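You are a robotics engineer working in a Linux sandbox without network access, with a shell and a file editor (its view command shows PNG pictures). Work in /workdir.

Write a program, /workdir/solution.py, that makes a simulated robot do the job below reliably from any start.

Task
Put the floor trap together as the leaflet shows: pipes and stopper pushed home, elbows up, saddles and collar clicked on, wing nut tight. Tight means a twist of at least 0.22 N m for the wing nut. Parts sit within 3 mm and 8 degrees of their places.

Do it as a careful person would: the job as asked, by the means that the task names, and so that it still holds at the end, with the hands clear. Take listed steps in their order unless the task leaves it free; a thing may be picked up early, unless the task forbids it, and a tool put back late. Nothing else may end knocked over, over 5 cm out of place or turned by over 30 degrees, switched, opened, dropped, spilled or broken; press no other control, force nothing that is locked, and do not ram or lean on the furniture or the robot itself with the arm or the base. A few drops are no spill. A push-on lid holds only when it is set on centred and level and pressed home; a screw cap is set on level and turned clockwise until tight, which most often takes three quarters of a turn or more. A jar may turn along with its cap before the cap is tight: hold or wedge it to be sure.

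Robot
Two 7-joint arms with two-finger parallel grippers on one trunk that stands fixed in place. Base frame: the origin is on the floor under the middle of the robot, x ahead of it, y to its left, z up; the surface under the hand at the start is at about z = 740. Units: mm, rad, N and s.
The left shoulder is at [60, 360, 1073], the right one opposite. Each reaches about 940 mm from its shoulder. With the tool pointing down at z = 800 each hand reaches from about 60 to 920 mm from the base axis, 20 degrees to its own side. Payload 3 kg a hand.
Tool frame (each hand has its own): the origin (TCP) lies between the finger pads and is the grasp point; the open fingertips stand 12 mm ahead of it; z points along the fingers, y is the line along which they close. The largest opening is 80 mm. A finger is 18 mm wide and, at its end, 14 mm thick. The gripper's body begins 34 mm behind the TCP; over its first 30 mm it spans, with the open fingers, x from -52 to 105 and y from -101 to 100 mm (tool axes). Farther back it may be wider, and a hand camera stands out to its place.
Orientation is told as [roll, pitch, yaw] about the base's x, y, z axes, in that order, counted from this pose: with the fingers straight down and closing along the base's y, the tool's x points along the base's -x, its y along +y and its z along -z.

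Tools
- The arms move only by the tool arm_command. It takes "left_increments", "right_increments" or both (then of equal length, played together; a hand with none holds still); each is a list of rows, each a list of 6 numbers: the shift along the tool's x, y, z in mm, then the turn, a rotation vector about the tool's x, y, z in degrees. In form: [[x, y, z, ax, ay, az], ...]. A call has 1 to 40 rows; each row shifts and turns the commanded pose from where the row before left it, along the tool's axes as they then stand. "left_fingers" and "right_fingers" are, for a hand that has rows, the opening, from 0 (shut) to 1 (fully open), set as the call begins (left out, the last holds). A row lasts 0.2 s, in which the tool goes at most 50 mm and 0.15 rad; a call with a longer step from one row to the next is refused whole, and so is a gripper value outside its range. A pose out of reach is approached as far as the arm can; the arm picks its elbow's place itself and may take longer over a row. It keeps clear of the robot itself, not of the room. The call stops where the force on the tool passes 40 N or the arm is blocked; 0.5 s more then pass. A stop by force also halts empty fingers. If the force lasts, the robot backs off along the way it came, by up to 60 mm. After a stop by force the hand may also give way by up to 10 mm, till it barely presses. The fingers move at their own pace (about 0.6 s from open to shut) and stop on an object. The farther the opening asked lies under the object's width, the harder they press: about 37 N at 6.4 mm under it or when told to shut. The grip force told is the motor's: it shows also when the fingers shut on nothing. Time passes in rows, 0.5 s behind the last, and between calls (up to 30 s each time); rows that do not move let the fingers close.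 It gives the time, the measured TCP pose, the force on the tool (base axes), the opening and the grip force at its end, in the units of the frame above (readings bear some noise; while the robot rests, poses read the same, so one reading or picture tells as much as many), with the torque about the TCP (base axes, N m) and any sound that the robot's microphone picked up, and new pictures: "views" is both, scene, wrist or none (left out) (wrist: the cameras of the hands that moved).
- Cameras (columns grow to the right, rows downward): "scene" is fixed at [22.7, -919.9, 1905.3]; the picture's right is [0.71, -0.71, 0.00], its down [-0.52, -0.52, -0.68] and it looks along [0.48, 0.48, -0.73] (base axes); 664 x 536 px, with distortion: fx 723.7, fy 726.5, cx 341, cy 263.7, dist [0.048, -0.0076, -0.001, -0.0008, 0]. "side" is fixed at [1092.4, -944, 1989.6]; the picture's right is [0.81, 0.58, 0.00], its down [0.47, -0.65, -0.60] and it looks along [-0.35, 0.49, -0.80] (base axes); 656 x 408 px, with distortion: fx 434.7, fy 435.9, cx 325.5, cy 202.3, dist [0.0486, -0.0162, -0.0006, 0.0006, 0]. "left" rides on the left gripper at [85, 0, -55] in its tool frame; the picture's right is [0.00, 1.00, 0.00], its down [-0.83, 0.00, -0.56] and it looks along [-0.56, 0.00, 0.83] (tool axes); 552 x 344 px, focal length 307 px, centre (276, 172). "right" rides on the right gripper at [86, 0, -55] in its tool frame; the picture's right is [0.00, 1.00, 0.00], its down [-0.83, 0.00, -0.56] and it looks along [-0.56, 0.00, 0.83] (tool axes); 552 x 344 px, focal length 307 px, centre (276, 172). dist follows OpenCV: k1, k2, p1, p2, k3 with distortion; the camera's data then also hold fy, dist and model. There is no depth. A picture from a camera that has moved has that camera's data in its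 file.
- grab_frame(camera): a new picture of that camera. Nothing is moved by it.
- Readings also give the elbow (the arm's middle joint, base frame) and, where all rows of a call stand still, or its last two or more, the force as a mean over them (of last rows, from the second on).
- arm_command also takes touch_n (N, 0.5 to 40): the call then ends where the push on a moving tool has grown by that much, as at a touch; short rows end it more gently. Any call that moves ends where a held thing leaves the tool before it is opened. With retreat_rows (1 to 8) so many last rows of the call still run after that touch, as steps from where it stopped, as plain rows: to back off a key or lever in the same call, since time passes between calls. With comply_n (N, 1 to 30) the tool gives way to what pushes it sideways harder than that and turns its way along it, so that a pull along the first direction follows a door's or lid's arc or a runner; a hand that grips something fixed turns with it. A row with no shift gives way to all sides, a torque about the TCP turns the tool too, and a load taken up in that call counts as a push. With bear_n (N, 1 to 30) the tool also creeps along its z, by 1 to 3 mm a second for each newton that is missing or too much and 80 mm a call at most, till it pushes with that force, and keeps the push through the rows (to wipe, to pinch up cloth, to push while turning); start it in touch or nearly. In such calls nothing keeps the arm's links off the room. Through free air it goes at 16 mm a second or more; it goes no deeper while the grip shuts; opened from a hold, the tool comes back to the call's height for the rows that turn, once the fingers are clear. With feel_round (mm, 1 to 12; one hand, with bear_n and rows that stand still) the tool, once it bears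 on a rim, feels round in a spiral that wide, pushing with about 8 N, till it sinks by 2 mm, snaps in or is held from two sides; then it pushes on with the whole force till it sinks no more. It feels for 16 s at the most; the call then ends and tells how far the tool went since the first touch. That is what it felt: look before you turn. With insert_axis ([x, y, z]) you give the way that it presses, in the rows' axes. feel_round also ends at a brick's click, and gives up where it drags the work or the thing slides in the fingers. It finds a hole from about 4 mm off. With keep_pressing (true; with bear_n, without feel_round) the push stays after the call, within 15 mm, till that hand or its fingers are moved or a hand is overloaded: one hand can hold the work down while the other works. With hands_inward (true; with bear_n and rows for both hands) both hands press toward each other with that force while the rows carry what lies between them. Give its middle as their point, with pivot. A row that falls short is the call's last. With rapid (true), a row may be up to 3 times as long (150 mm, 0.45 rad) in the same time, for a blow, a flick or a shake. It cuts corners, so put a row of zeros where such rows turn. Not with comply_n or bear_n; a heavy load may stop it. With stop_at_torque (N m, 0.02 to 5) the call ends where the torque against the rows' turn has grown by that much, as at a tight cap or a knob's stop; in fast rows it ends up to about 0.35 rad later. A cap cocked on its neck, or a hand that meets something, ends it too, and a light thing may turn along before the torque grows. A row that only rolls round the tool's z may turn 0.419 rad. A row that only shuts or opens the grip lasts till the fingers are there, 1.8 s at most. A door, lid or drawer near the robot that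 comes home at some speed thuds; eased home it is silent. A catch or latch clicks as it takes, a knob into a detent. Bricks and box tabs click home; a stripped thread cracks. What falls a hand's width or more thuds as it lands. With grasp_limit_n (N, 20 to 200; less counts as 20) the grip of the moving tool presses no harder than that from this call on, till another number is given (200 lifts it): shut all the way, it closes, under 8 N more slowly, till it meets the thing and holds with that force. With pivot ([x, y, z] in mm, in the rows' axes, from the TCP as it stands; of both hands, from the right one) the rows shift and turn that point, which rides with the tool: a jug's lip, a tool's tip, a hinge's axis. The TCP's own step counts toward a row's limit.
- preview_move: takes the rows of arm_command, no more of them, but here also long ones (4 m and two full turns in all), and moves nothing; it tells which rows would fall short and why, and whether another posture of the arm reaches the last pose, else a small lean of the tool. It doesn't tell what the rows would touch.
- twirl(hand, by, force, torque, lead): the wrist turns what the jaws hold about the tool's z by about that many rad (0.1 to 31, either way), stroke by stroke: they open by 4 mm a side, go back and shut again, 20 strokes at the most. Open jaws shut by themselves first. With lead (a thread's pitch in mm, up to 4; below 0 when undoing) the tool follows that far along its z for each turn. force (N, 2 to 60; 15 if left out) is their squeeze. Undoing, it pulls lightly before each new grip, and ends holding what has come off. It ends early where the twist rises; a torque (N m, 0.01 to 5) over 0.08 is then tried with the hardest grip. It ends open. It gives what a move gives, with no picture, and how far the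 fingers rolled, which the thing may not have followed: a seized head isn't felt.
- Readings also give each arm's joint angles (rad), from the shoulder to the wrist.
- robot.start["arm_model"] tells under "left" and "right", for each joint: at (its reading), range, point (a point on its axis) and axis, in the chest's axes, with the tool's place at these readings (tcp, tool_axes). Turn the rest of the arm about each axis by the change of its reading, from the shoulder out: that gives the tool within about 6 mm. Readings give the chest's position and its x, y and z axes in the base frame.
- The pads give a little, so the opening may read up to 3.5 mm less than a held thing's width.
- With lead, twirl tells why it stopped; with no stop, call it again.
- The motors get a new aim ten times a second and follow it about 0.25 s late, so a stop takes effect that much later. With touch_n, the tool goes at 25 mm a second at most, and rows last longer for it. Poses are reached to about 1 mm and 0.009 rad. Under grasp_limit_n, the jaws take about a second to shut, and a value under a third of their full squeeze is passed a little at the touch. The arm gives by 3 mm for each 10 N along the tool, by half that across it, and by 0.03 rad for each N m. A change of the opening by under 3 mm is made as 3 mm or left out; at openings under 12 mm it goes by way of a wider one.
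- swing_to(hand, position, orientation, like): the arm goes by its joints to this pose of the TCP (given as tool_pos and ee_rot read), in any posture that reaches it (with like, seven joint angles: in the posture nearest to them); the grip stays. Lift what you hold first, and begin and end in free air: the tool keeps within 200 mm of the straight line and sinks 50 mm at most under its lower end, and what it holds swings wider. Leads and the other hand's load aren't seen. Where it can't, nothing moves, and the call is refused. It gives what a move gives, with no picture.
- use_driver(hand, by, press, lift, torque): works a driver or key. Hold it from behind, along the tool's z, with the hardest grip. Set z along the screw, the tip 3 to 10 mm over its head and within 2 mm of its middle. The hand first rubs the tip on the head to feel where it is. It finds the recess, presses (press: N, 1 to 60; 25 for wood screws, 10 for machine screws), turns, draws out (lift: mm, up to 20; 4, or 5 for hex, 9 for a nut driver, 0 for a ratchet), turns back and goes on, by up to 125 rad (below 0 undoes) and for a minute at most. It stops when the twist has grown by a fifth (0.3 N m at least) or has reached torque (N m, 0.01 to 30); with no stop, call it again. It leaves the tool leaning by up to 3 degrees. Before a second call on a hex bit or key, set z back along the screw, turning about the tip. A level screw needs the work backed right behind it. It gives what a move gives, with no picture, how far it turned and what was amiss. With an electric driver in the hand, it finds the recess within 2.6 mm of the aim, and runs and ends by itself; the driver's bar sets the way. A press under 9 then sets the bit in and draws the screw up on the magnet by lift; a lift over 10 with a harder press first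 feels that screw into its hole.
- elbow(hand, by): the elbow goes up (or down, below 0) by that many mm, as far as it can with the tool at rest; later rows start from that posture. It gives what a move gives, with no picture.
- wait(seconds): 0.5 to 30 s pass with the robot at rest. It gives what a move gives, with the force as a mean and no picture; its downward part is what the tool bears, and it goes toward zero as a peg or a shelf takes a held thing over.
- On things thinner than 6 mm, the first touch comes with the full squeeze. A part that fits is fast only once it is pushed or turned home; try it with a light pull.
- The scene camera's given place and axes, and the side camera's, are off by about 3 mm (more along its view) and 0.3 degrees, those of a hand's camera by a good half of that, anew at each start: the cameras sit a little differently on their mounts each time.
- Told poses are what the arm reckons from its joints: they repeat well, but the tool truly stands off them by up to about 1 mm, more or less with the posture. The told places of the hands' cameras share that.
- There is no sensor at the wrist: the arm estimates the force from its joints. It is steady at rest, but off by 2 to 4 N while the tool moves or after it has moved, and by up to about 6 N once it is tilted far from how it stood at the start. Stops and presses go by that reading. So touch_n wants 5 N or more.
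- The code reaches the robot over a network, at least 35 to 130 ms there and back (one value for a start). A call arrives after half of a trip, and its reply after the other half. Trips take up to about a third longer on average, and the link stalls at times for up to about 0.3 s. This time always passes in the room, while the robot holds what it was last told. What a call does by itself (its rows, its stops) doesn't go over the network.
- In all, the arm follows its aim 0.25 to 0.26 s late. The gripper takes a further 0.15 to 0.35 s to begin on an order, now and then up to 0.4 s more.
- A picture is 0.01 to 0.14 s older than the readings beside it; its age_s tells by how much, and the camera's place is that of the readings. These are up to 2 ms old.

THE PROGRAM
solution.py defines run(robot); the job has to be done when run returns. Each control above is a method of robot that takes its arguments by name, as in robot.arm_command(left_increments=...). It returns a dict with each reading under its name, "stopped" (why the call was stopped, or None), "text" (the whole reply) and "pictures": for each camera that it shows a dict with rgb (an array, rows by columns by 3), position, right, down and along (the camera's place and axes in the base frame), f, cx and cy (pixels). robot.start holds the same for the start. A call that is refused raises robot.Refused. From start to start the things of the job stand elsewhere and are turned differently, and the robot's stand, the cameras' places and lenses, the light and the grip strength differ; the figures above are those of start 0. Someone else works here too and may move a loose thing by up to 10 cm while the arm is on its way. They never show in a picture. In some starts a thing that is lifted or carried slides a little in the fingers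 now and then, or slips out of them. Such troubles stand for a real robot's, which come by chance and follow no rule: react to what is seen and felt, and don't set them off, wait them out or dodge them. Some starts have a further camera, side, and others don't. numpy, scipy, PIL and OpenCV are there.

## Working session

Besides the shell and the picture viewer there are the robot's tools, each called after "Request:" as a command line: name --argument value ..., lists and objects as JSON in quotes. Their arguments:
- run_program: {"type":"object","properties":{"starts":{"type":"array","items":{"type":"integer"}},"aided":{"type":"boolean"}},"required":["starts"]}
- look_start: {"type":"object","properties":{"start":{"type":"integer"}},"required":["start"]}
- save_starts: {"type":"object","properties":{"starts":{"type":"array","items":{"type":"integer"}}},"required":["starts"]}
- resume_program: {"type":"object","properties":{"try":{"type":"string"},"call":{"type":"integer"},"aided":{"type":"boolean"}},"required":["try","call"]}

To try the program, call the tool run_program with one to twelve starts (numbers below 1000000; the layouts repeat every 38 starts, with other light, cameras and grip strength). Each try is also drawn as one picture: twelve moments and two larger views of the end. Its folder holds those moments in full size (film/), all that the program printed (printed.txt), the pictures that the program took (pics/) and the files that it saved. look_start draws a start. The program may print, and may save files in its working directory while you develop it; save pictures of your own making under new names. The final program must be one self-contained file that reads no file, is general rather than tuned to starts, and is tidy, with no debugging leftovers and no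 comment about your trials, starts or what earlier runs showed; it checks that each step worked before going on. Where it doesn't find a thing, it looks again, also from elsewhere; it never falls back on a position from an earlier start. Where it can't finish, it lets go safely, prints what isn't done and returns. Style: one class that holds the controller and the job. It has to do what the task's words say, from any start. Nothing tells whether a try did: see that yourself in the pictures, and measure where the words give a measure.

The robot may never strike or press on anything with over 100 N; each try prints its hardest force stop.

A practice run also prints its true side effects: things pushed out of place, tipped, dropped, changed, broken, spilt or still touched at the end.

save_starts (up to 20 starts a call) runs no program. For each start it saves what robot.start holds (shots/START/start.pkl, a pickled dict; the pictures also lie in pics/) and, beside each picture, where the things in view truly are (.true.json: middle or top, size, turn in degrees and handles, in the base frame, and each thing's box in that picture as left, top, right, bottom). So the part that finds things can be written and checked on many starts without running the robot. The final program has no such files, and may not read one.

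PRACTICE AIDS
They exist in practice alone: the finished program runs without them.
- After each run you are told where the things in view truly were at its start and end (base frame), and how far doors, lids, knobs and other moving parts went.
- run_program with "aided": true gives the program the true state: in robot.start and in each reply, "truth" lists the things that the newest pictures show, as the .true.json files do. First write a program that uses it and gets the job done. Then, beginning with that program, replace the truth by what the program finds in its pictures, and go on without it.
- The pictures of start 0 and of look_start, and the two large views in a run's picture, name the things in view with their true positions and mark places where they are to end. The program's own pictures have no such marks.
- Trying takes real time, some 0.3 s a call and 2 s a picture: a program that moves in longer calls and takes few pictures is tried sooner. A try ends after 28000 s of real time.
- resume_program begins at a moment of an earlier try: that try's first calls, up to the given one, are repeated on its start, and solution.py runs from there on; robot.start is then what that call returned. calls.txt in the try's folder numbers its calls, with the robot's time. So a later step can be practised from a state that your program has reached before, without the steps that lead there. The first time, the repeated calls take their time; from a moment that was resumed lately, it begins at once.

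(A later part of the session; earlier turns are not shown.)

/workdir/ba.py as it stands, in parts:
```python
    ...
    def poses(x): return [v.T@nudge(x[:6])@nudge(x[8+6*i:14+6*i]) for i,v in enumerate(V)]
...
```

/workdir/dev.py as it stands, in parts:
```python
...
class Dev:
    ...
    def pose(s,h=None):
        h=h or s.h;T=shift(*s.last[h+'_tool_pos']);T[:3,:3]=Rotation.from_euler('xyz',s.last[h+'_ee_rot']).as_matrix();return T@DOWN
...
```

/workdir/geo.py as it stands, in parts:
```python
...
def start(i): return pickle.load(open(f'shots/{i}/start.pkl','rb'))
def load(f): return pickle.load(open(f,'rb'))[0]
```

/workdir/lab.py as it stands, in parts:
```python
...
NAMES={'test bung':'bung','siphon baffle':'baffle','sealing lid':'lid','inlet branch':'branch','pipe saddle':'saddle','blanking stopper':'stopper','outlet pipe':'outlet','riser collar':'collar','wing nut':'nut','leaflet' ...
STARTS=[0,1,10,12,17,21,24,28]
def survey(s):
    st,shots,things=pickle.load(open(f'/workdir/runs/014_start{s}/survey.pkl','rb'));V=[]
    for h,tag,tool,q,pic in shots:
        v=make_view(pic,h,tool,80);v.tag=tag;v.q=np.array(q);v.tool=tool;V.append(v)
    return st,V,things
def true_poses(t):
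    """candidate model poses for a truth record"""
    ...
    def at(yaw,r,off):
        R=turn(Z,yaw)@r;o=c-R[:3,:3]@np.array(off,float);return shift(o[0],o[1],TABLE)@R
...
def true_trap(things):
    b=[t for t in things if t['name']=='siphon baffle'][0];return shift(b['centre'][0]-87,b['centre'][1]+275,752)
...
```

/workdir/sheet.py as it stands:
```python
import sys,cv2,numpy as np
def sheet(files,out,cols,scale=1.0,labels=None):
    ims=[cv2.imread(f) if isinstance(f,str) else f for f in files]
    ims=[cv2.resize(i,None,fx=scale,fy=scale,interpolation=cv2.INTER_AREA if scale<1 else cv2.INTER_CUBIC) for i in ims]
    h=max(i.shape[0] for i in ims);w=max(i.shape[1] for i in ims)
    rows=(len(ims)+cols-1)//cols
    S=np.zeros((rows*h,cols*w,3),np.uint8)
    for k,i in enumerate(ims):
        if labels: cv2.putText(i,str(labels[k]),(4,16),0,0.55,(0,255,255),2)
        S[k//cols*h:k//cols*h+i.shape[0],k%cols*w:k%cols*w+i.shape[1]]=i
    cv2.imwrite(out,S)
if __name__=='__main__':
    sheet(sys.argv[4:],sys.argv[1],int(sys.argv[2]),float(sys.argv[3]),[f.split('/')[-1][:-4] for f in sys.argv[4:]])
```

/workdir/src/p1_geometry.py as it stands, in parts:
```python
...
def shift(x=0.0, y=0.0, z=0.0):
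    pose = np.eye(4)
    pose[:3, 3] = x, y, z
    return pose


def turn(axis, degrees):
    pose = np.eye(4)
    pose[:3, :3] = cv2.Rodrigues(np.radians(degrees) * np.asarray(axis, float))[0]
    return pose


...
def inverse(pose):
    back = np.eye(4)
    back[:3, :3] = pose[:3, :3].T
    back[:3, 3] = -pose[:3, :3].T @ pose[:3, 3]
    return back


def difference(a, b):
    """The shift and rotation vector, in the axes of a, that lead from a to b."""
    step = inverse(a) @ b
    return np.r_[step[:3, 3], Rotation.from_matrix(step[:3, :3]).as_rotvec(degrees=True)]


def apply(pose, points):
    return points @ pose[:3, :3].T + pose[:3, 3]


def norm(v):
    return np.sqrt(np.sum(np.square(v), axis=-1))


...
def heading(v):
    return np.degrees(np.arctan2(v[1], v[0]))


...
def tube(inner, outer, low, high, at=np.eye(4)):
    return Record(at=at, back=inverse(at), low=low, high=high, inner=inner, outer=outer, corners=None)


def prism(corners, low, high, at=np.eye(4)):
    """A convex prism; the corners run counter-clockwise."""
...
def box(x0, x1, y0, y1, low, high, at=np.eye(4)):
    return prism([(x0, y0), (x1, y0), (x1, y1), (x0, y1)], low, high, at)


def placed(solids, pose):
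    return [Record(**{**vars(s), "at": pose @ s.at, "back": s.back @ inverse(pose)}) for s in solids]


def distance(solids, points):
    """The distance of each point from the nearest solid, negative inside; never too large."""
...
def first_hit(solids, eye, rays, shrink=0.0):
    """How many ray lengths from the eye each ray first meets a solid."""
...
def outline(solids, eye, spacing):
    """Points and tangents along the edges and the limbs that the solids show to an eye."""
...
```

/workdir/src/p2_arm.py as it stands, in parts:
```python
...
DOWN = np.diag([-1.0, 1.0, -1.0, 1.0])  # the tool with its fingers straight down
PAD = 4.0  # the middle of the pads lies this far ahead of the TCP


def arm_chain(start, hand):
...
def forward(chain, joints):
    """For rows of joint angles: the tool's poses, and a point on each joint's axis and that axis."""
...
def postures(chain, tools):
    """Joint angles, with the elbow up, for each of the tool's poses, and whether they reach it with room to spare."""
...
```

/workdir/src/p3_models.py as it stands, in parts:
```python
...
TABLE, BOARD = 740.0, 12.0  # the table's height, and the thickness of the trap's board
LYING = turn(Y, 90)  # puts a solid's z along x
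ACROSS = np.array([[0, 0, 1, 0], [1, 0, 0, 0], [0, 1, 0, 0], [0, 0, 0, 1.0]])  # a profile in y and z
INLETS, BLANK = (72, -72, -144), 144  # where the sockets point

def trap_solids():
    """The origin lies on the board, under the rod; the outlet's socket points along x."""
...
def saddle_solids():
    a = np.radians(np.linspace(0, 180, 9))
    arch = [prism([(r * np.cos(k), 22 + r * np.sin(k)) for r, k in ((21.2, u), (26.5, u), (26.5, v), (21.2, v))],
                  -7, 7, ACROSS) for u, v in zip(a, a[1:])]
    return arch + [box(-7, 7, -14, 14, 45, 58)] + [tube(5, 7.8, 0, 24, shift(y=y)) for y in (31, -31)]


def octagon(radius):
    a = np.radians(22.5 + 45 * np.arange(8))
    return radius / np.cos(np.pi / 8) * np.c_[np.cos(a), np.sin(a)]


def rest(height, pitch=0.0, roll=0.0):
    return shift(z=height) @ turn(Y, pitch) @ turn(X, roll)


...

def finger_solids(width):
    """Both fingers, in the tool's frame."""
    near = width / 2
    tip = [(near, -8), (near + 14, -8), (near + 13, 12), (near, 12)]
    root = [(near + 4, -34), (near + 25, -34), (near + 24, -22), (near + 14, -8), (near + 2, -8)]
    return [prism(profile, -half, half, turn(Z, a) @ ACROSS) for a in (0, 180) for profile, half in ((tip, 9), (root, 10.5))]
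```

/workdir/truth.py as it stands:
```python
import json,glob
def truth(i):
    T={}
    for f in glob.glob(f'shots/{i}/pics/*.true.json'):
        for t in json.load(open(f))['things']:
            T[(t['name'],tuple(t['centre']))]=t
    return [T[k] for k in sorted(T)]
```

View /workdir/tmp/a.png

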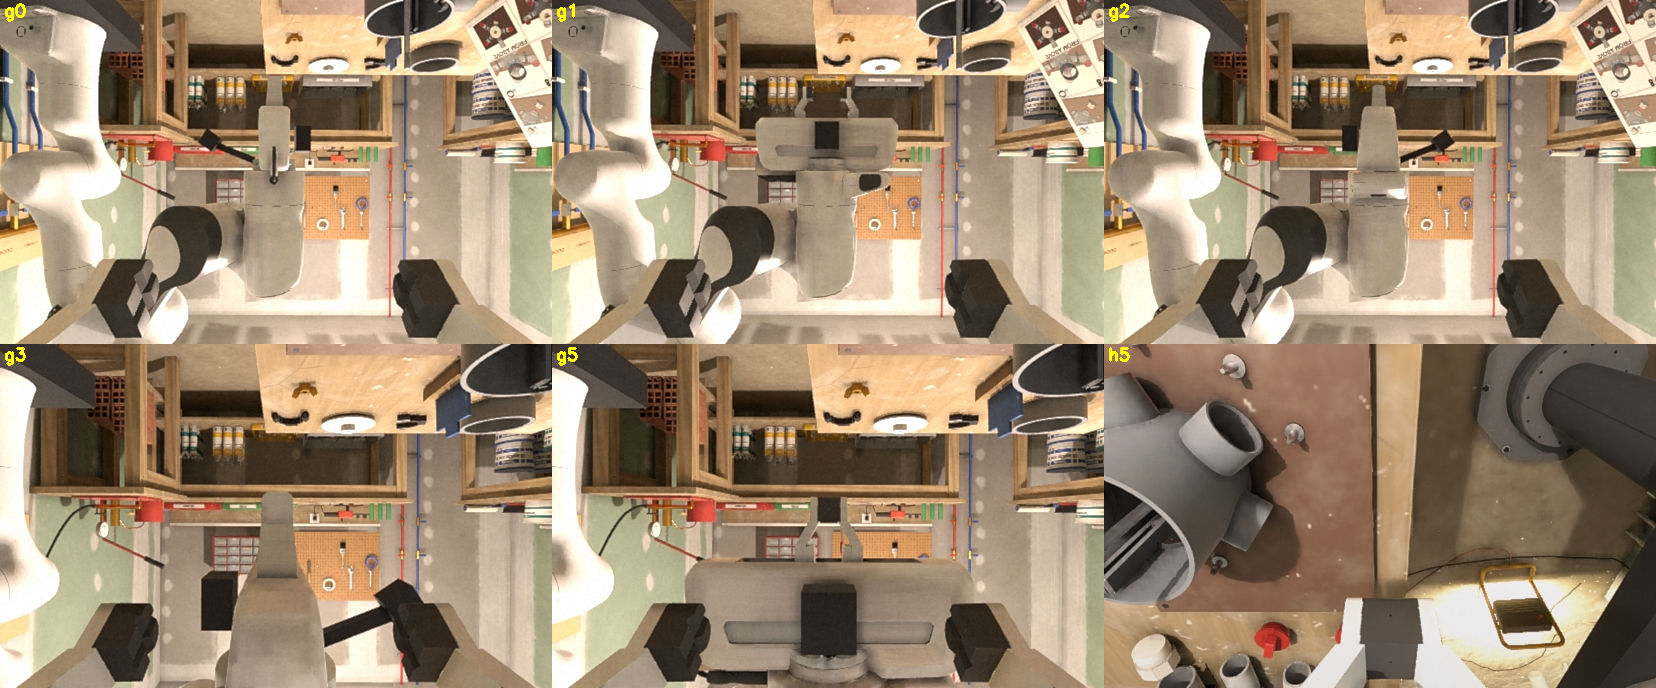

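View /workdir/tmp/b.png

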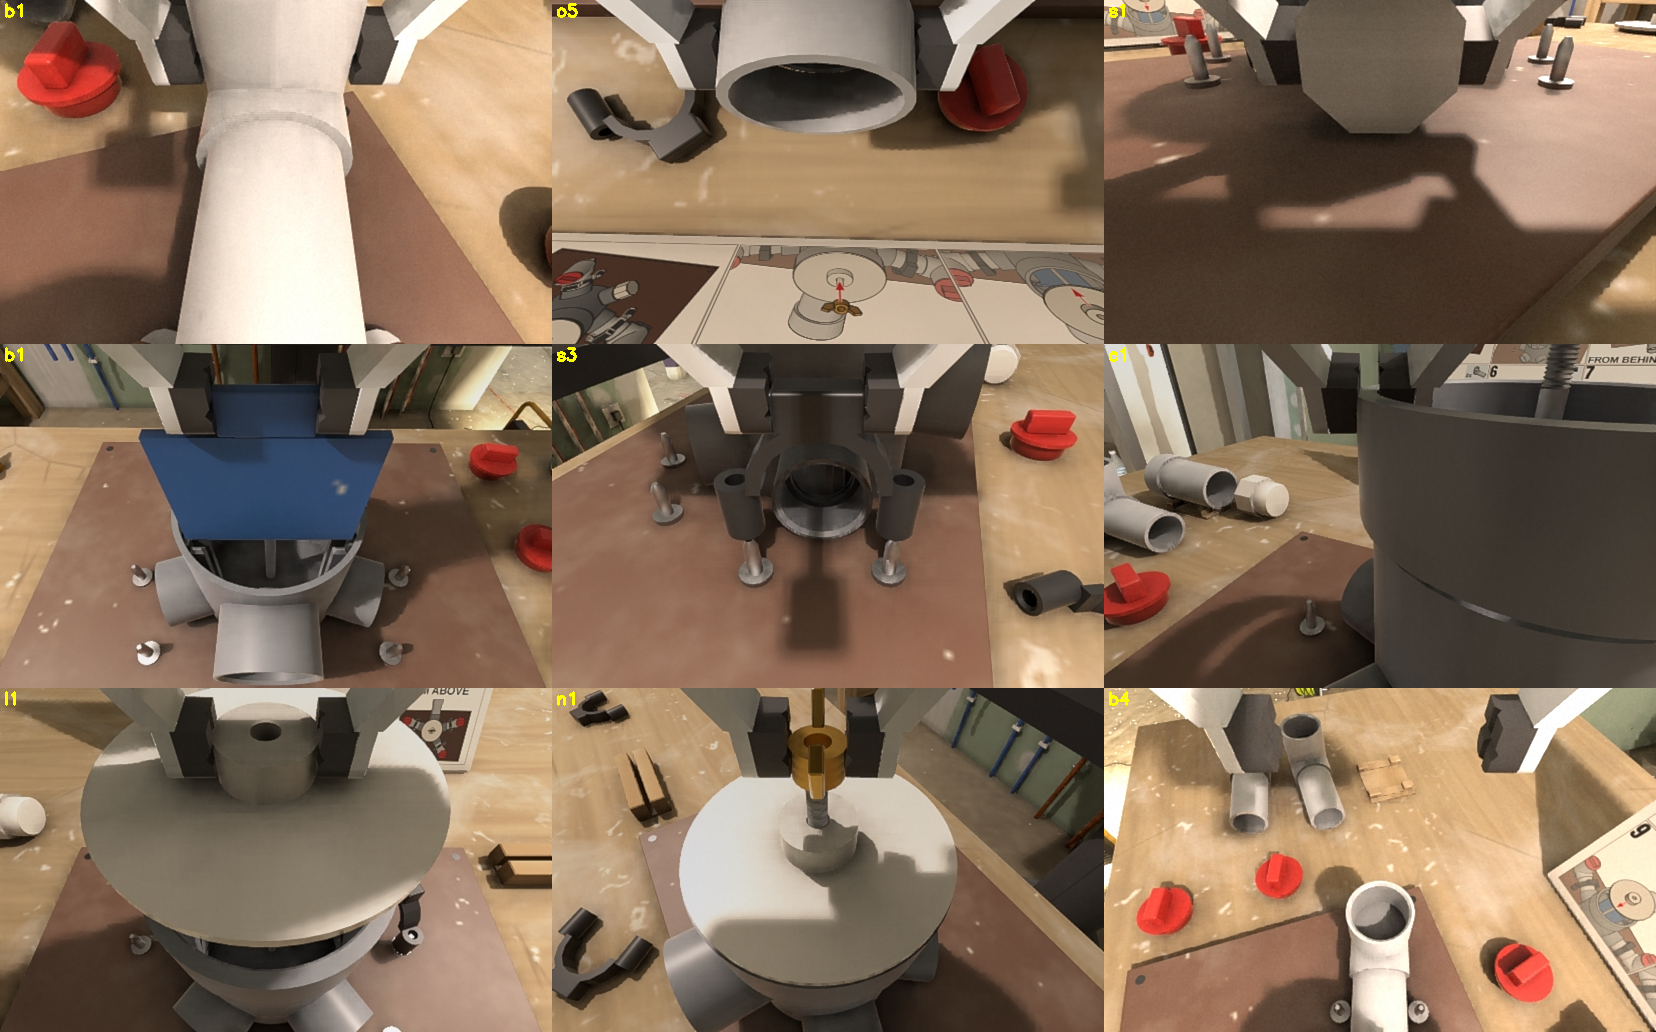

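```bash
cd /workdir && python3 - <<'E'
import re
s=open('src/p3_models.py').read()
a=s.index('def rest(');b=s.index('def finger_solids')
new='''def finger_solids(width):
    """Both fingers, in the tool's frame."""
    near = width / 2
    tip = [(near, -8), (near + 14, -8), (near + 13, 12), (near, 12)]
    root = [(near + 4, -34), (near + 25, -34), (near + 24, -22), (near + 14, -8), (near + 2, -8)]
    return [prism(profile, -half, half, turn(Z, a) @ ACROSS) for a in (0, 180) for profile, half in ((tip, 9), (root, 10.5))]


def rest(height, pitch=0.0, roll=0.0):
    return shift(z=height) @ turn(Y, pitch) @ turn(X, roll)


def pinch(frame, width, cost=0.0, gap=6.0):
    """A place where the pads can take a part: at the frame's origin, closing along its y."""
    return Record(frame=frame, width=width, cost=cost, opening=min(80.0, width + 2 * gap))


def kind(solids, colour, rests, pinches=(), count=1, period=360, holder=()):
    """A kind of thing: how it may rest on a surface, and after how many degrees of yaw it looks the same."""
    return Record(solids=solids, colour=colour, rests=rests, pinches=pinches, count=count, period=period,
                  holder=list(holder), points=outline(solids, 1000 * Z, 6)[0], grips=None, postures={})


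WING = [(7, 3.2), (17.2, 5.5), (21.7, 17.9), (14.2, 21.1), (7, 11.4)]
KINDS = {
    "trap": kind(trap_solids(), "brown", [rest(BOARD)]),
    "leaflet": kind([box(0, 3, -210, 210, 0, 297)], "pale", [rest(1, 26.8)]),
    "baffle": kind(
        [box(-2, 2, -42, 42, 0, 69.5), box(-2, 2, -16, 16, 69.5, 86)], "blue", [rest(4.2, 2.1)],
        [pinch(shift(z=80.5), 32), pinch(shift(z=82.5), 32, 0.5)], holder=[box(-18, 18, -50, 50, 0, 21)]),
    "outlet": kind(
        [tube(21.8, 25, -50, 26, LYING), tube(25.1, 28.5, 26, 50, LYING)], "pale", [rest(31.3, -1.7), rest(27.3, -2.6)],
        [pinch(shift(x) @ turn(X, roll), width, cost, gap) for x, width, cost in ((-2, 50, 0), (12, 50, 0.2), (38, 57, 0.5))
         for roll, gap in ((0, 6), (15, 11), (-15, 11), (30, 15), (-30, 15))], holder=[box(-48, 32, -33, 33, 0, 14)]),
    "stopper": kind(
        [tube(0, 20, -21.5, -3.4, LYING), prism(octagon(22.7), -3.4, 21.5, LYING)], "pale", [rest(22.7)],
        [pinch(shift(x, 0, z), 45.4, cost) for x, z, cost in ((10, 0, 0), (15, 3, 0.3))]),
    "branch": kind(
        [tube(16.8, 20, -97.5, -31.5, LYING), tube(0, 23.5, -31.5, 0, LYING), tube(21.7, 23.5, -17, 52),
         box(-17, 17, -17, 17, -25, -21)], "pale", [rest(25, -3.3)],
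        [pinch(shift(z=z) @ turn(Z, a), 47, (z - 19) / 12 + abs(a) / 30) for z in (19, 31, 43) for a in (0, 30, -30, 90)]
        + [pinch(shift(-52), 40, 1.0)], count=3),
    "saddle": kind(
        saddle_solids(), "black", [rest(8.3, 91), rest(0)],
        [pinch(shift(x, 0, 53), 28, abs(x) / 10) for x in (0, 3.5, -3.5)], count=3),
    "bung": kind(
        [tube(0, 20, 0, 14), tube(0, 23.5, 14, 17), box(-15, 15, -6, 6, 17, 33)], "red", [rest(0)],
        [pinch(shift(z=z) @ turn(Z, a), width, (z - 27) / 10 + a / 200) for z in (27, 30.5) for a, width in ((0, 12), (90, 30))],
        count=3, period=180),
    "collar": kind(
        [tube(55.4, 58.8, 0, 8), tube(51.6, 58.8, 8, 38)], "grey", [rest(0)],
        [pinch(turn(Z, a) @ shift(0, 55.2, z), 7.2, (z - 30) / 10, 8) for a in range(0, 360, 20) for z in (30, 35)], period=0),
    "lid": kind(
        [tube(4.4, 50, 0, 7), tube(4.4, 58, 7, 11), tube(4.4, 16, 11, 25)], "pale", [rest(0)],
        [pinch(turn(Z, a) @ shift(z=z), 32, (z - 21) / 5, 9) for a in range(0, 180, 30) for z in (21, 23.5)], period=0),
    "nut": kind(
        [tube(4.15, 9, 0, 12)] + [prism(WING, -2, 2, turn(Z, a) @ turn(X, 90)) for a in (0, 180)], "brass", [rest(0)],
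        [pinch(shift(z=z), 18, (z - 11) / 3, 8) for z in (11, 13)], period=180),
}


def goal(name, seats, way, depth, finish, lean=50):
    """Where a part goes: the poses that count as its place, each with a cost, and the last stretch of its way there."""
    return Record(kind=KINDS[name], name=name, seats=np.array([seat for seat, _ in seats]), costs=[cost for _, cost in seats],
                  way=way, depth=depth, finish=finish, lean=lean)


def upright(name, place, step, depth, finish, lean=50):
    return goal(name, [(place @ turn(Z, a), 0) for a in range(0, 360, step)], -Z, depth, finish, lean)


def socket(name, bearing, radius, height, depth, rolls=(0,)):
    place = turn(Z, bearing) @ shift(radius, 0, height)
    return goal(name, [(place @ turn(X, roll), abs(roll) / 45) for roll in rolls], -place[:3, 0], depth, "snap")


def leaflet_steps():
    """The goals in the leaflet's order, in the trap's frame."""
    return [
        upright("baffle", shift(24, 0, 56), 180, 49, "slide"),
        socket("outlet", 0, 109, 62, 26, range(-60, 61, 15)),
        socket("stopper", BLANK, 80.5, 25, 22, (0, 15, -15)),
        *(socket("branch", a, 156.5, 25, 22) for a in INLETS),
        *(upright("saddle", turn(Z, a) @ shift(103, 0, 3), 180, 20, "snap") for a in INLETS),
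        *(upright("bung", turn(Z, a) @ shift(156.5, 0, 63) @ turn(Z, 90 - a), 180, 14, "snap") for a in INLETS),
        upright("collar", shift(z=97), 20, 8, "press"),
        upright("lid", shift(z=128), 30, 42, "rest"),
        upright("nut", shift(z=161), 30, 9, "screw", lean=1),
    ]
'''
s=s[:a]+new
s=s.replace('INLETS, BLANK = (72, -72, -144), 144','INLETS, BLANK = (-72, 72, -144), 144')
open('src/p3_models.py','w').write(s)
E
cat > src/p6_plan.py <<'E'


# ---------------------------------------------------------------- room for the hand

FINE, ORIGIN, EXTENT = 2.0, np.array([250.0, -850.0]), (520, 850)  # the grid of the height maps
MARGINS = ((2, 1), (6, 4), (14, 10), (28, 20))  # sideways and upward


def lattice(*axes):
    return np.stack(np.meshgrid(*axes, indexing="ij"), -1).reshape(-1, len(axes))


def relief(solids):
    """Height maps of the table with these solids on it, one for each margin."""
    heights = np.full(EXTENT, TABLE, np.float32)
    for solid in solids:
        eye = solid.at[:3, 3] + 1e5 * Z
        rim = (outline([solid], eye, 10)[0][:, :2] - ORIGIN) / FINE
        (a, c), (b, d) = np.clip([rim.min(0) - 2, rim.max(0) + 4], 0, EXTENT).astype(int)
        rays = lattice(ORIGIN[0] + FINE * np.arange(a, b), ORIGIN[1] + FINE * np.arange(c, d), [TABLE]) - eye
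        tops = eye[2] + rays[:, 2] * first_hit([solid], eye, rays, -1.0) - 1
        heights[a:b, c:d] = np.maximum(heights[a:b, c:d], tops.reshape(b - a, d - c))
    discs = [cv2.getStructuringElement(cv2.MORPH_ELLIPSE, (int(2 * side / FINE) + 1,) * 2) for side, _ in MARGINS]
    return np.stack([cv2.dilate(heights, disc) + up for disc, (_, up) in zip(discs, MARGINS)])


def headroom(ground, points, margins):
    cells = np.clip((points[..., :2] - ORIGIN) / FINE + 0.5, 0, np.subtract(EXTENT, 1)).astype(np.int32)
    return points[..., 2] - ground[margins, cells[..., 0], cells[..., 1]]


def crowding(ground, points, margins):
    """A cost for each row of points: endless where one is within its margin, and growing with those within the next."""
    near = np.sum(headroom(ground, points, margins + 1) < 0, -1)
    return np.where(headroom(ground, points, margins).min(-1) < 0, np.inf, np.log1p(near) / 3)


def crust(low, high, spacing=14):
    """Points all over the faces of a box."""
    points = lattice(*(np.linspace(a, b, 2 + int((b - a) / spacing)) for a, b in zip(low, high)))
    return points[np.any(np.isclose(points, low) | np.isclose(points, high), 1)]


def body_points():
    """The gripper's body, the box on its back, the camera and its stalk."""
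    body = crust((-17, -101, -100), (17, 101, -34))
    body[:, 0] *= np.interp(body[:, 2], (-100, -34), (1.8, 1))
    return np.vstack([body, crust((-52, -18, -80), (-30, 18, -44)), crust((72, -13, -82), (108, 13, -47)),
                      np.linspace((25, 0, -88), (75, 0, -64), 5)])


BODY, FINGERS = body_points(), outline(finger_solids(2), -1000 * Z, 6)[0]
BOWL = np.vstack([-Z] + [apply(turn(Z, a) @ turn(Y, tilt), -Z) for tilt, step in ((30, 60), (60, 36), (90, 30))
                         for a in range(0, 360, step)])  # the lower half of a ball


def finger_points(width):
    return FINGERS + np.multiply.outer(np.asarray(width) / 2 - 1, np.sign(FINGERS) * Y)


def hand_points(tools, *widths):
    """Points on the hand, with its fingers at each of these widths, and the margin that each needs."""
    points = np.concatenate([np.broadcast_to(BODY, (len(tools), *BODY.shape)), *map(finger_points, widths)], 1)
    return points @ tools[:, :3, :3].transpose(0, 2, 1) + tools[:, None, :3, 3], 1 * (np.arange(points.shape[1]) < len(BODY))


def arm_points(chain, joints):
    """Points under the last link, the wrist and the forearm, and the margin that they need."""
    tools, points, axes = forward(chain, joints)
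    elbow, wrist, side = points[:, 3], points[:, 5], axes[:, 5]
    balls = [(tools[:, :3] @ (0, y, z, 1), radius) for y, z, radius in ((-62, -128, 26), (0, -140, 45), (0, -185, 45), (0, -245, 45))]
    balls += [(wrist + side * out + (elbow - wrist) * back, 56) for out, back in
              ((0, 0), (40, 0), (75, 0), (70, 0.13), (55, 0.26), (35, 0.4), (10, 0.55))]
    return np.concatenate([middle[:, None] + radius * BOWL for middle, radius in balls], 1), 2


# ---------------------------------------------------------------- choosing grips and ways

def grips_of(kind):
    """The tool's poses, in the part's frame, at which shut fingers meet the part at one of its pinches alone."""
    if kind.grips is None:
        grips = [Record(**vars(p), tool=p.frame @ turn(Y, lean) @ DOWN @ turn(Z, flip) @ shift(z=-PAD))
                 for p in kind.pinches for lean in range(0, 360, 10) for flip in (0, 180)]
        grips = [g for g in grips if distance(kind.solids, apply(g.tool, finger_points(g.width))).min() > -0.8]
        for grip in grips:
            seen = apply(inverse(grip.tool @ CAMERA), kind.points)
            grip.cost += 1 - np.mean(np.all(np.abs(seen[:, :2]) < seen[:, 2:] * (0.9, 0.56), 1))
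        kind.grips = Record(**{name: np.array([getattr(g, name) for g in grips]) for name in ("tool", "width", "opening", "cost")})
    return kind.grips


def leaning(tools):
    return np.degrees(np.arccos(np.clip(-tools[..., 2, 2], -1, 1)))


def own_costs(kind, pose):
    """For each grip, the cost of the hand's lean and of its passing the part itself, straight down or up."""
    key = tuple(pose[2, :3].round(2) + 0.0)
    if key not in kind.postures:
        grips, raised = grips_of(kind), shift(*([700, 0, 1000] - pose[:3, 3])) @ pose
        tools = raised @ grips.tool
        costs = crowding(relief(placed(kind.solids, raised)), *hand_points(tools, grips.opening))
        kind.postures[key] = np.where(leaning(tools) < 85, 0.3 * costs + np.minimum(leaning(tools) / 25, 1.5) ** 2, np.inf)
    return kind.postures[key]


def tool_costs(chain, tools, ground, *widths):
    """For each of the tool's poses, the cost of how near the arm comes to its limits and to the things."""
    costs = np.full(len(tools), np.inf)
    near = np.flatnonzero(norm(tools[:, :3] @ (0, 0, -207, 1) - chain.points[0]) < 815)
    for part in np.array_split(near, 1 + len(near) // 500):
        costs[part] = crowding(ground, *hand_points(tools[part], *(width[part] for width in widths)))
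    free = np.flatnonzero(np.isfinite(costs))
    for part in np.array_split(free, 1 + len(free) // 1000) if len(free) else ():
        joints, reached = postures(chain, tools[part])
        strain = 3 * np.maximum(0.95 - joints[:, 3], 0) + 0.2 * joints[:, 4] ** 2
        costs[part] += np.where(reached, strain + crowding(ground, *arm_points(chain, joints)), np.inf)
    return costs


def holding_costs(chain, kind, poses, wanted, ground):
    """The cost of holding a part at each of these poses (rows) by each of the wanted grips (columns)."""
    grips = grips_of(kind)
    costs = np.where(wanted, [own_costs(kind, pose) for pose in poses], np.inf)
    row, column = np.nonzero(np.isfinite(costs))
    costs[row, column] += tool_costs(chain, poses[row] @ grips.tool[column], ground, grips.opening[column], grips.width[column])
    return costs


def cheapest(costs, count=50):
    return np.isfinite(costs) & (np.argsort(np.argsort(costs)) < count)


def plan(chains, kind, pose, goal, ground, stops):
    """The next leg of a part's way: an arm, a grip, and either its seat or one of the stops, to take it anew there."""
    grips, legs = grips_of(kind), []
    entries = shift(*-goal.way * (goal.depth + 8)) @ goal.seats
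    level = leaning(goal.seats[:, None] @ grips.tool) <= goal.lean
    takes, gives = {}, {}
    for hand, chain in chains.items():
        takes[hand] = holding_costs(chain, kind, pose[None], True, ground)[0] + grips.cost
        seats = holding_costs(chain, kind, goal.seats, level, ground)
        seats = np.maximum(seats, holding_costs(chain, kind, entries, np.isfinite(seats), ground)) + np.c_[goal.costs]
        gives[hand] = seats.min(0) + grips.cost
        grip = np.argmin(takes[hand] + gives[hand])
        legs.append(Record(cost=takes[hand][grip] + gives[hand][grip], hand=hand, grip=grip,
                           end=goal.seats[seats[:, grip].argmin()], last=True))
    if min(leg.cost for leg in legs) > 8 and len(stops := stops()):
        holds = {hand: holding_costs(chain, kind, stops, cheapest(takes[hand]) | cheapest(gives[hand]), ground)
                 for hand, chain in chains.items()}
        onward = np.min([(holds[hand] + gives[hand]).min(1) for hand in chains], 0)
        nearer = 30 + norm(stops[:, :2, 3] - (550, 0)) / 50 + 8 * (stops[:, 2, :3] @ goal.seats[0, 2, :3] < 0.9)
        for hand in chains:
            totals = takes[hand] + holds[hand] + np.minimum(onward, nearer)[:, None] + 4
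            stop, grip = np.unravel_index(totals.argmin(), totals.shape)
            legs.append(Record(cost=totals[stop, grip], hand=hand, grip=grip, end=stops[stop], last=False))
    return min(legs, key=lambda leg: leg.cost)


def free_stops(kind, board, zone, ground, count=14):
    """Poses, spread over the zone, at which a part can be set down clear of all else, on the table or on the board."""
    spots = lattice(np.arange(480, 860, 20.0), np.arange(-600, 601, 20.0), [TABLE + BOARD / 2])
    spots = spots[[cv2.pointPolygonTest(zone, (x, y), True) > 25 for x, y, _ in spots]]
    spots[:, 2] = np.where(distance(board, spots) < 0, TABLE + BOARD, TABLE)
    lies = [turn(Z, yaw) @ resting for resting in kind.rests[bool(kind.holder):] for yaw in range(0, 360, 30)]
    if not lies:
        return []
    lies = np.array([shift(*-apply(lie, kind.points).mean(0)[:2]) @ lie for lie in lies])
    shadows = np.array([apply(lie, kind.points[::3]) * (1, 1, 0) for lie in lies])
    fits = []
    for spot in spots:
        edge = distance(board, ((shadows + spot) * (1, 1, 0) + (0, 0, TABLE + BOARD / 2)).reshape(-1, 3)).reshape(len(lies), -1)
        carried = (edge.max(1) < -3) if spot[2] > TABLE else (edge.min(1) > 3)
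        fits.append(carried & (headroom(ground, shadows + spot, 2).min(1) > -MARGINS[2][1] - 1))
    fits, stops = np.array(fits), []
    merit = fits.mean(1) + np.minimum(headroom(ground, spots[:, None] + 70 * BOWL[-12:], 3) + 21, 0).mean(1) / 50 - spots[:, 0] / 500
    for _ in range(count):
        best = np.argmax(np.where(fits.any(1), merit, -np.inf))
        stops += list(shift(*spots[best]) @ lies[fits[best]])
        fits[norm(spots - spots[best]) < 90] = False
    return np.array(stops)
E
python3 - <<'E'
s=open('/workdir/src/p2_arm.py').read()
s=s.replace('''PAD = 4.0  # the middle of the pads lies this far ahead of the TCP
''','''PAD = 4.0  # the middle of the pads lies this far ahead of the TCP
CAMERA = shift(85, 0, -55) @ turn(Y, -34) @ turn(Z, 90)  # the hand's camera, about, in the tool's frame
''')
open('/workdir/src/p2_arm.py','w').write(s)
E
cat > t8.py <<'E'
from lab import *
parts=pickle.load(open('tmp/parts.pkl','rb'))
print(CAMERA)
for s in STARTS:
    st,V,things=survey(s)
    for n,P in parts[s]:
        if n in('saddle','baffle','leaflet','bung','nut'):
            t=min((t for t in things if NAMES[t['name']]==n),key=lambda t:norm(np.array(t['centre'])[:2]-P[:2,3]))
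            if n in('saddle','baffle'):print(s,n,[i for i,Q in enumerate(true_poses(t)) if norm(difference(P,Q)[3:])<10],t['tilt'],t['yaw'],end='; ')
E
export OMP_NUM_THREADS=1; python3 t8.py
```

```text
[[  0.    -0.83  -0.56  85.  ]
 [  1.     0.     0.     0.  ]
 [  0.    -0.56   0.83 -55.  ]
 [  0.     0.     0.     1.  ]]
0 baffle [0] 2 -90.0; 0 saddle [0] 91 -84.0; 0 saddle [0] 91 20.0; 0 saddle [0] 91 36.0; 1 baffle [0] 2 -90.0; 1 saddle [0] 91 3.0; 1 saddle [0] 91 -135.0; 1 saddle [0] 91 180.0; 10 baffle [0] 2 -90.0; 10 saddle [0] 91 141.0; 10 saddle [0] 91 17.0; 10 saddle [1] 0 16.0; 12 baffle [0] 2 -90.0; 12 saddle [0] 91 -168.0; 12 saddle [0] 91 165.0; 12 saddle [0] 91 120.0; 17 baffle [0] 2 -90.0; 17 saddle [0] 91 -134.0; 17 saddle [0] 91 60.0; 17 saddle [0] 91 174.0; 21 baffle [0] 2 -90.0; 21 saddle [0] 91 -103.0; 21 saddle [0] 91 92.0; 21 saddle [0] 91 82.0; 24 baffle [0] 2 -90.0; 24 saddle [0] 91 65.0; 24 saddle [0] 91 -176.0; 24 saddle [0] 91 -175.0; 28 baffle [0] 2 -90.0; 28 saddle [0] 91 -5.0; 28 saddle [0] 91 -57.0; 28 saddle [0] 91 83.0; 
```

```bash
cd /workdir && cat > t9.py <<'E'
from lab import *
from truth import truth
def world(s):
    T=truth(s);things=[]
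    for t in T:
        n=NAMES[t['name']];things.append(Record(name=n,kind=KINDS[n],pose=true_poses(t)[0],done=False))
    trap=true_trap(T)
    if not any(t.name=='leaflet' for t in things): things.append(Record(name='leaflet',kind=KINDS['leaflet'],pose=shift(*(trap[:2,3]+[240,30]),740)@KINDS['leaflet'].rests[0],done=True))
    return trap,things
def show(leg,kind,pose):
    g=grips_of(kind);T0=pose@g.tool[leg.grip];T1=leg.end@g.tool[leg.grip]
    return '%s%.0f(%d>%d)'%(leg.hand[0],leg.cost,leaning(T0),leaning(T1))
if __name__=='__main__':
  st=pickle.load(open('shots/0/start.pkl','rb'));chains={h:arm_chain(st,h) for h in('left','right')}
  for s in [int(a) for a in sys.argv[1:]] or range(38):
    trap,things=world(s);t0=time.time();line='%2d (%d,%d) n%d'%(s,*trap[:2,3],len(things))
    fixed=placed(KINDS['trap'].solids,trap)
    for t in things:
        if t.kind.holder: fixed+=placed(t.kind.holder,t.pose@inverse(t.kind.rests[0]))
    zone=cv2.convexHull(np.vstack([apply(t.pose,t.kind.points)[:,:2] for t in things if t.name!='leaflet']+[apply(trap,KINDS['trap'].points)[:,:2]]).astype(np.float32))
    for g in leaflet_steps():
        g.seats=trap@g.seats;g.way=trap[:3,:3]@g.way
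        C=[t for t in things if t.name==g.name and not t.done]
        if not C: line+=' %s:MISSING'%g.name;continue
        th=min(C,key=lambda t:norm(t.pose[:3,3]-g.seats[0][:3,3]));line+=' %s:'%g.name[:3]
        ground=relief(fixed+[x for t in things if t is not th for x in placed(t.kind.solids,t.pose)])
        for k in range(4):
            leg=plan(chains,th.kind,th.pose,g,ground,lambda:free_stops(th.kind,fixed[:1],zone,ground))
            if not np.isfinite(leg.cost): line+='FAIL';break
            line+=show(leg,th.kind,th.pose);th.pose=leg.end
            if leg.last:break
        else: line+='LOOP'
        th.pose=g.seats[0]@shift(z=-21*(g.name=='baffle'));th.done=True
    print(line,'t%.0f'%(time.time()-t0),flush=True)
E
export OMP_NUM_THREADS=1; python3 t9.py 0 1 2
```

```text
 0 (695,-80) n16 baf:r1(2>0) out:l50(59>58)l44(2>2)l44(2>2)l44(2>2)LOOP sto:l11(0>0)r6(40>40) bra:l8(13>13)r1(3>0) bra:l3(3>0) bra:l1(3>0) sad:FAIL sad:r46(0>0)r46(0>0)r46(0>0)r46(0>0)LOOP sad:r46(9>9)r46(0>0)r46(0>0)r46(0>0)LOOP bun:FAIL bun:l1(0>0) bun:l1(0>0) col:FAIL lid:r1(0>0) nut:r2(0>0) t10
 1 (644,70) n16 baf:r1(2>0) out:l2(1>0) sto:FAIL bra:l5(3>0) bra:l2(3>0) bra:l1(3>0) sad:r49(0>0)r49(0>0)r49(0>0)r49(0>0)LOOP sad:r49(0>0)r49(0>0)r49(0>0)r49(0>0)LOOP sad:r49(0>0)r49(0>0)r49(0>0)r49(0>0)LOOP bun:FAIL bun:l1(0>0) bun:l1(0>0) col:r39(0>0)l39(0>0)l39(0>0)l39(0>0)LOOP lid:r1(0>0) nut:FAIL t15
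 2 (644,-80) n16 baf:r1(2>0) out:l6(1>2)r2(2>0) sto:l10(20>19)l4(19>19) bra:l7(3>3)r1(3>0) bra:l1(3>0) bra:l1(3>0) sad:FAIL sad:r46(0>0)r46(0>0)r46(0>0)r46(0>0)LOOP sad:r46(0>0)r46(0>0)r46(0>0)r46(0>0)LOOP bun:FAIL bun:l1(0>0) bun:l1(0>0) col:r39(0>0)l39(0>0)l39(0>0)l39(0>0)LOOP lid:r1(0>0) nut:r2(0>0) t12
```

```bash
cd /workdir && cat > t10.py <<'E'
from t9 import *
st=pickle.load(open('shots/0/start.pkl','rb'));chains={h:arm_chain(st,h) for h in('left','right')}
def diag(tag,kind,poses,ground,top=8):
    g=grips_of(kind);own=np.array([own_costs(kind,p) for p in poses]);r,c=np.nonzero(np.isfinite(own));tools=poses[r]@g.tool[c]
    pts,m=hand_points(tools,g.opening[c],g.width[c]);hr=headroom(ground,pts,m);hb=hr[:,m==1].min(1);hf=hr[:,m==0].min(1)
    line='%s grips %d own %d leans %s body %d fingers %d both %d'%(tag,len(g.tool),len(r),np.unique((leaning(tools)/10).round()*10).astype(int),(hb>=0).sum(),(hf>=0).sum(),((hb>=0)&(hf>=0)).sum())
    k=(hb>=0)&(hf>=0)
    for h,ch in chains.items():
        if k.any():
            q,ok=postures(ch,tools[k]);a=headroom(ground,*arm_points(ch,q)).min(1);line+=' | %s ik %d arm %d'%(h,ok.sum(),(ok&(a>=0)).sum())
            if ok.any() and not (ok&(a>=0)).any():line+=' best %.0f'%a[ok].max()
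    print(line)
s=int(sys.argv[1]);trap,things=world(s)
fixed=placed(KINDS['trap'].solids,trap)
for t in things:
    if t.kind.holder: fixed+=placed(t.kind.holder,t.pose@inverse(t.kind.rests[0]))
for i,g in enumerate(leaflet_steps()):
    g.seats=trap@g.seats;C=[t for t in things if t.name==g.name and not t.done]
    th=min(C,key=lambda t:norm(t.pose[:3,3]-g.seats[0][:3,3]))
    ground=relief(fixed+[x for t in things if t is not th for x in placed(t.kind.solids,t.pose)])
    if str(i) in sys.argv[2:]:
        print(i,g.name,th.pose[:3,3],'yaw %.0f'%heading(th.pose[:3,1]));diag('  take',th.kind,th.pose[None],ground);diag('  seat',th.kind,g.seats,ground);diag('  entry',th.kind,shift(*-g.way*(g.depth+8))@g.seats,ground)
    th.pose=g.seats[0]@shift(z=-21*(g.name=='baffle'));th.done=True
E
export OMP_NUM_THREADS=1; python3 t10.py 0 1 2 6 7 9 12; python3 t10.py 1 2 9 12 14
```

```text
1 outlet [818.  295.  771.3] yaw -180
  take grips 1000 own 123 leans [ 0 10 20 30 40 50 60 70 80] body 39 fingers 55 both 12 | left ik 3 arm 3 | right ik 0 arm 0
  seat grips 1000 own 491 leans [ 0 10 20 30 40 50 60 70 80] body 238 fingers 491 both 238 | left ik 0 arm 0 | right ik 25 arm 25
  entry grips 1000 own 491 leans [ 0 10 20 30 40 50 60 70 80] body 240 fingers 491 both 240 | left ik 0 arm 0 | right ik 19 arm 19
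2 stopper [832.  193.  762.7] yaw 178
  take grips 144 own 48 leans [ 0 10 20 30 40 50 60 70 80] body 26 fingers 48 both 26 | left ik 18 arm 18 | right ik 0 arm 0
  seat grips 144 own 48 leans [ 0 10 20 30 40 50 60 70 80] body 8 fingers 18 both 3 | left ik 1 arm 1 | right ik 3 arm 3
  entry grips 144 own 48 leans [ 0 10 20 30 40 50 60 70 80] body 17 fingers 48 both 17 | left ik 12 arm 12 | right ik 15 arm 15
6 saddle [ 836.54 -186.04  748.3 ] yaw 126
  take grips 118 own 16 leans [ 0 10 20 80] body 0 fingers 4 both 0
  seat grips 118 own 164 leans [ 0 10 20 30 40 50 70 80] body 16 fingers 136 both 16 | left ik 0 arm 0 | right ik 16 arm 16
  entry grips 118 own 164 leans [ 0 10 20 30 40 50 70 80] body 58 fingers 164 both 58 | left ik 0 arm 0 | right ik 58 arm 58
7 saddle [ 544.97 -513.16  748.3 ] yaw 6
  take grips 118 own 16 leans [ 0 10 20 80] body 10 fingers 4 both 4 | left ik 0 arm 0 | right ik 4 arm 4
  seat grips 118 own 164 leans [ 0 10 20 30 40 50 70 80] body 16 fingers 136 both 16 | left ik 16 arm 16 | right ik 0 arm 0
  entry grips 118 own 164 leans [ 0 10 20 30 40 50 70 80] body 58 fingers 164 both 58 | left ik 58 arm 58 | right ik 0 arm 0
9 bung [852.   9. 740.] yaw -77
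  take grips 120 own 72 leans [ 0 10 20 30 40 50 60 70 80] body 4 fingers 72 both 4 | left ik 0 arm 0 | right ik 0 arm 0
  seat grips 120 own 144 leans [ 0 10 20 30 40 50 60 70 80] body 102 fingers 144 both 102 | left ik 0 arm 0 | right ik 78 arm 78
  entry grips 120 own 144 leans [ 0 10 20 30 40 50 60 70 80] body 124 fingers 144 both 124 | left ik 4 arm 4 | right ik 86 arm 84
12 collar [ 939. -485.  740.] yaw -99
  take grips 144 own 72 leans [0] body 72 fingers 72 both 72 | left ik 0 arm 0 | right ik 0 arm 0
  seat grips 144 own 1296 leans [0] body 0 fingers 1152 both 0
  entry grips 144 own 1296 leans [0] body 1296 fingers 1296 both 1296 | left ik 756 arm 756 | right ik 1152 arm 1152
2 stopper [770.  332.  762.7] yaw 173
  take grips 144 own 48 leans [ 0 10 20 30 40 50 60 70 80] body 0 fingers 46 both 0
  seat grips 144 own 48 leans [ 0 10 20 30 40 50 60 70 80] body 8 fingers 16 both 2 | left ik 1 arm 1 | right ik 2 arm 2
  entry grips 144 own 48 leans [ 0 10 20 30 40 50 60 70 80] body 17 fingers 48 both 17 | left ik 10 arm 10 | right ik 15 arm 15
9 bung [795.  75. 740.] yaw -39
  take grips 120 own 72 leans [ 0 10 20 30 40 50 60 70 80] body 0 fingers 0 both 0
  seat grips 120 own 144 leans [ 0 10 20 30 40 50 60 70 80] body 102 fingers 144 both 102 | left ik 42 arm 42 | right ik 76 arm 76
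  entry grips 120 own 144 leans [ 0 10 20 30 40 50 60 70 80] body 124 fingers 144 both 124 | left ik 60 arm 58 | right ik 88 arm 86
12 collar [ 793. -358.  740.] yaw -178
  take grips 144 own 72 leans [0] body 72 fingers 72 both 72 | left ik 0 arm 0 | right ik 64 arm 64
  seat grips 144 own 1296 leans [0] body 0 fingers 1224 both 0
  entry grips 144 own 1296 leans [0] body 1296 fingers 1296 both 1296 | left ik 1152 arm 1152 | right ik 1116 arm 1116
14 nut [ 567. -158.  740.] yaw 75
  take grips 144 own 68 leans [ 0 10 20 30 40 50 60 70 80] body 20 fingers 2 both 0
  seat grips 144 own 816 leans [ 0 10 20 30 40 50 60 70 80] body 668 fingers 816 both 668 | left ik 472 arm 472 | right ik 408 arm 408
  entry grips 144 own 816 leans [ 0 10 20 30 40 50 60 70 80] body 768 fingers 816 both 768 | left ik 530 arm 530 | right ik 454 arm 454
```

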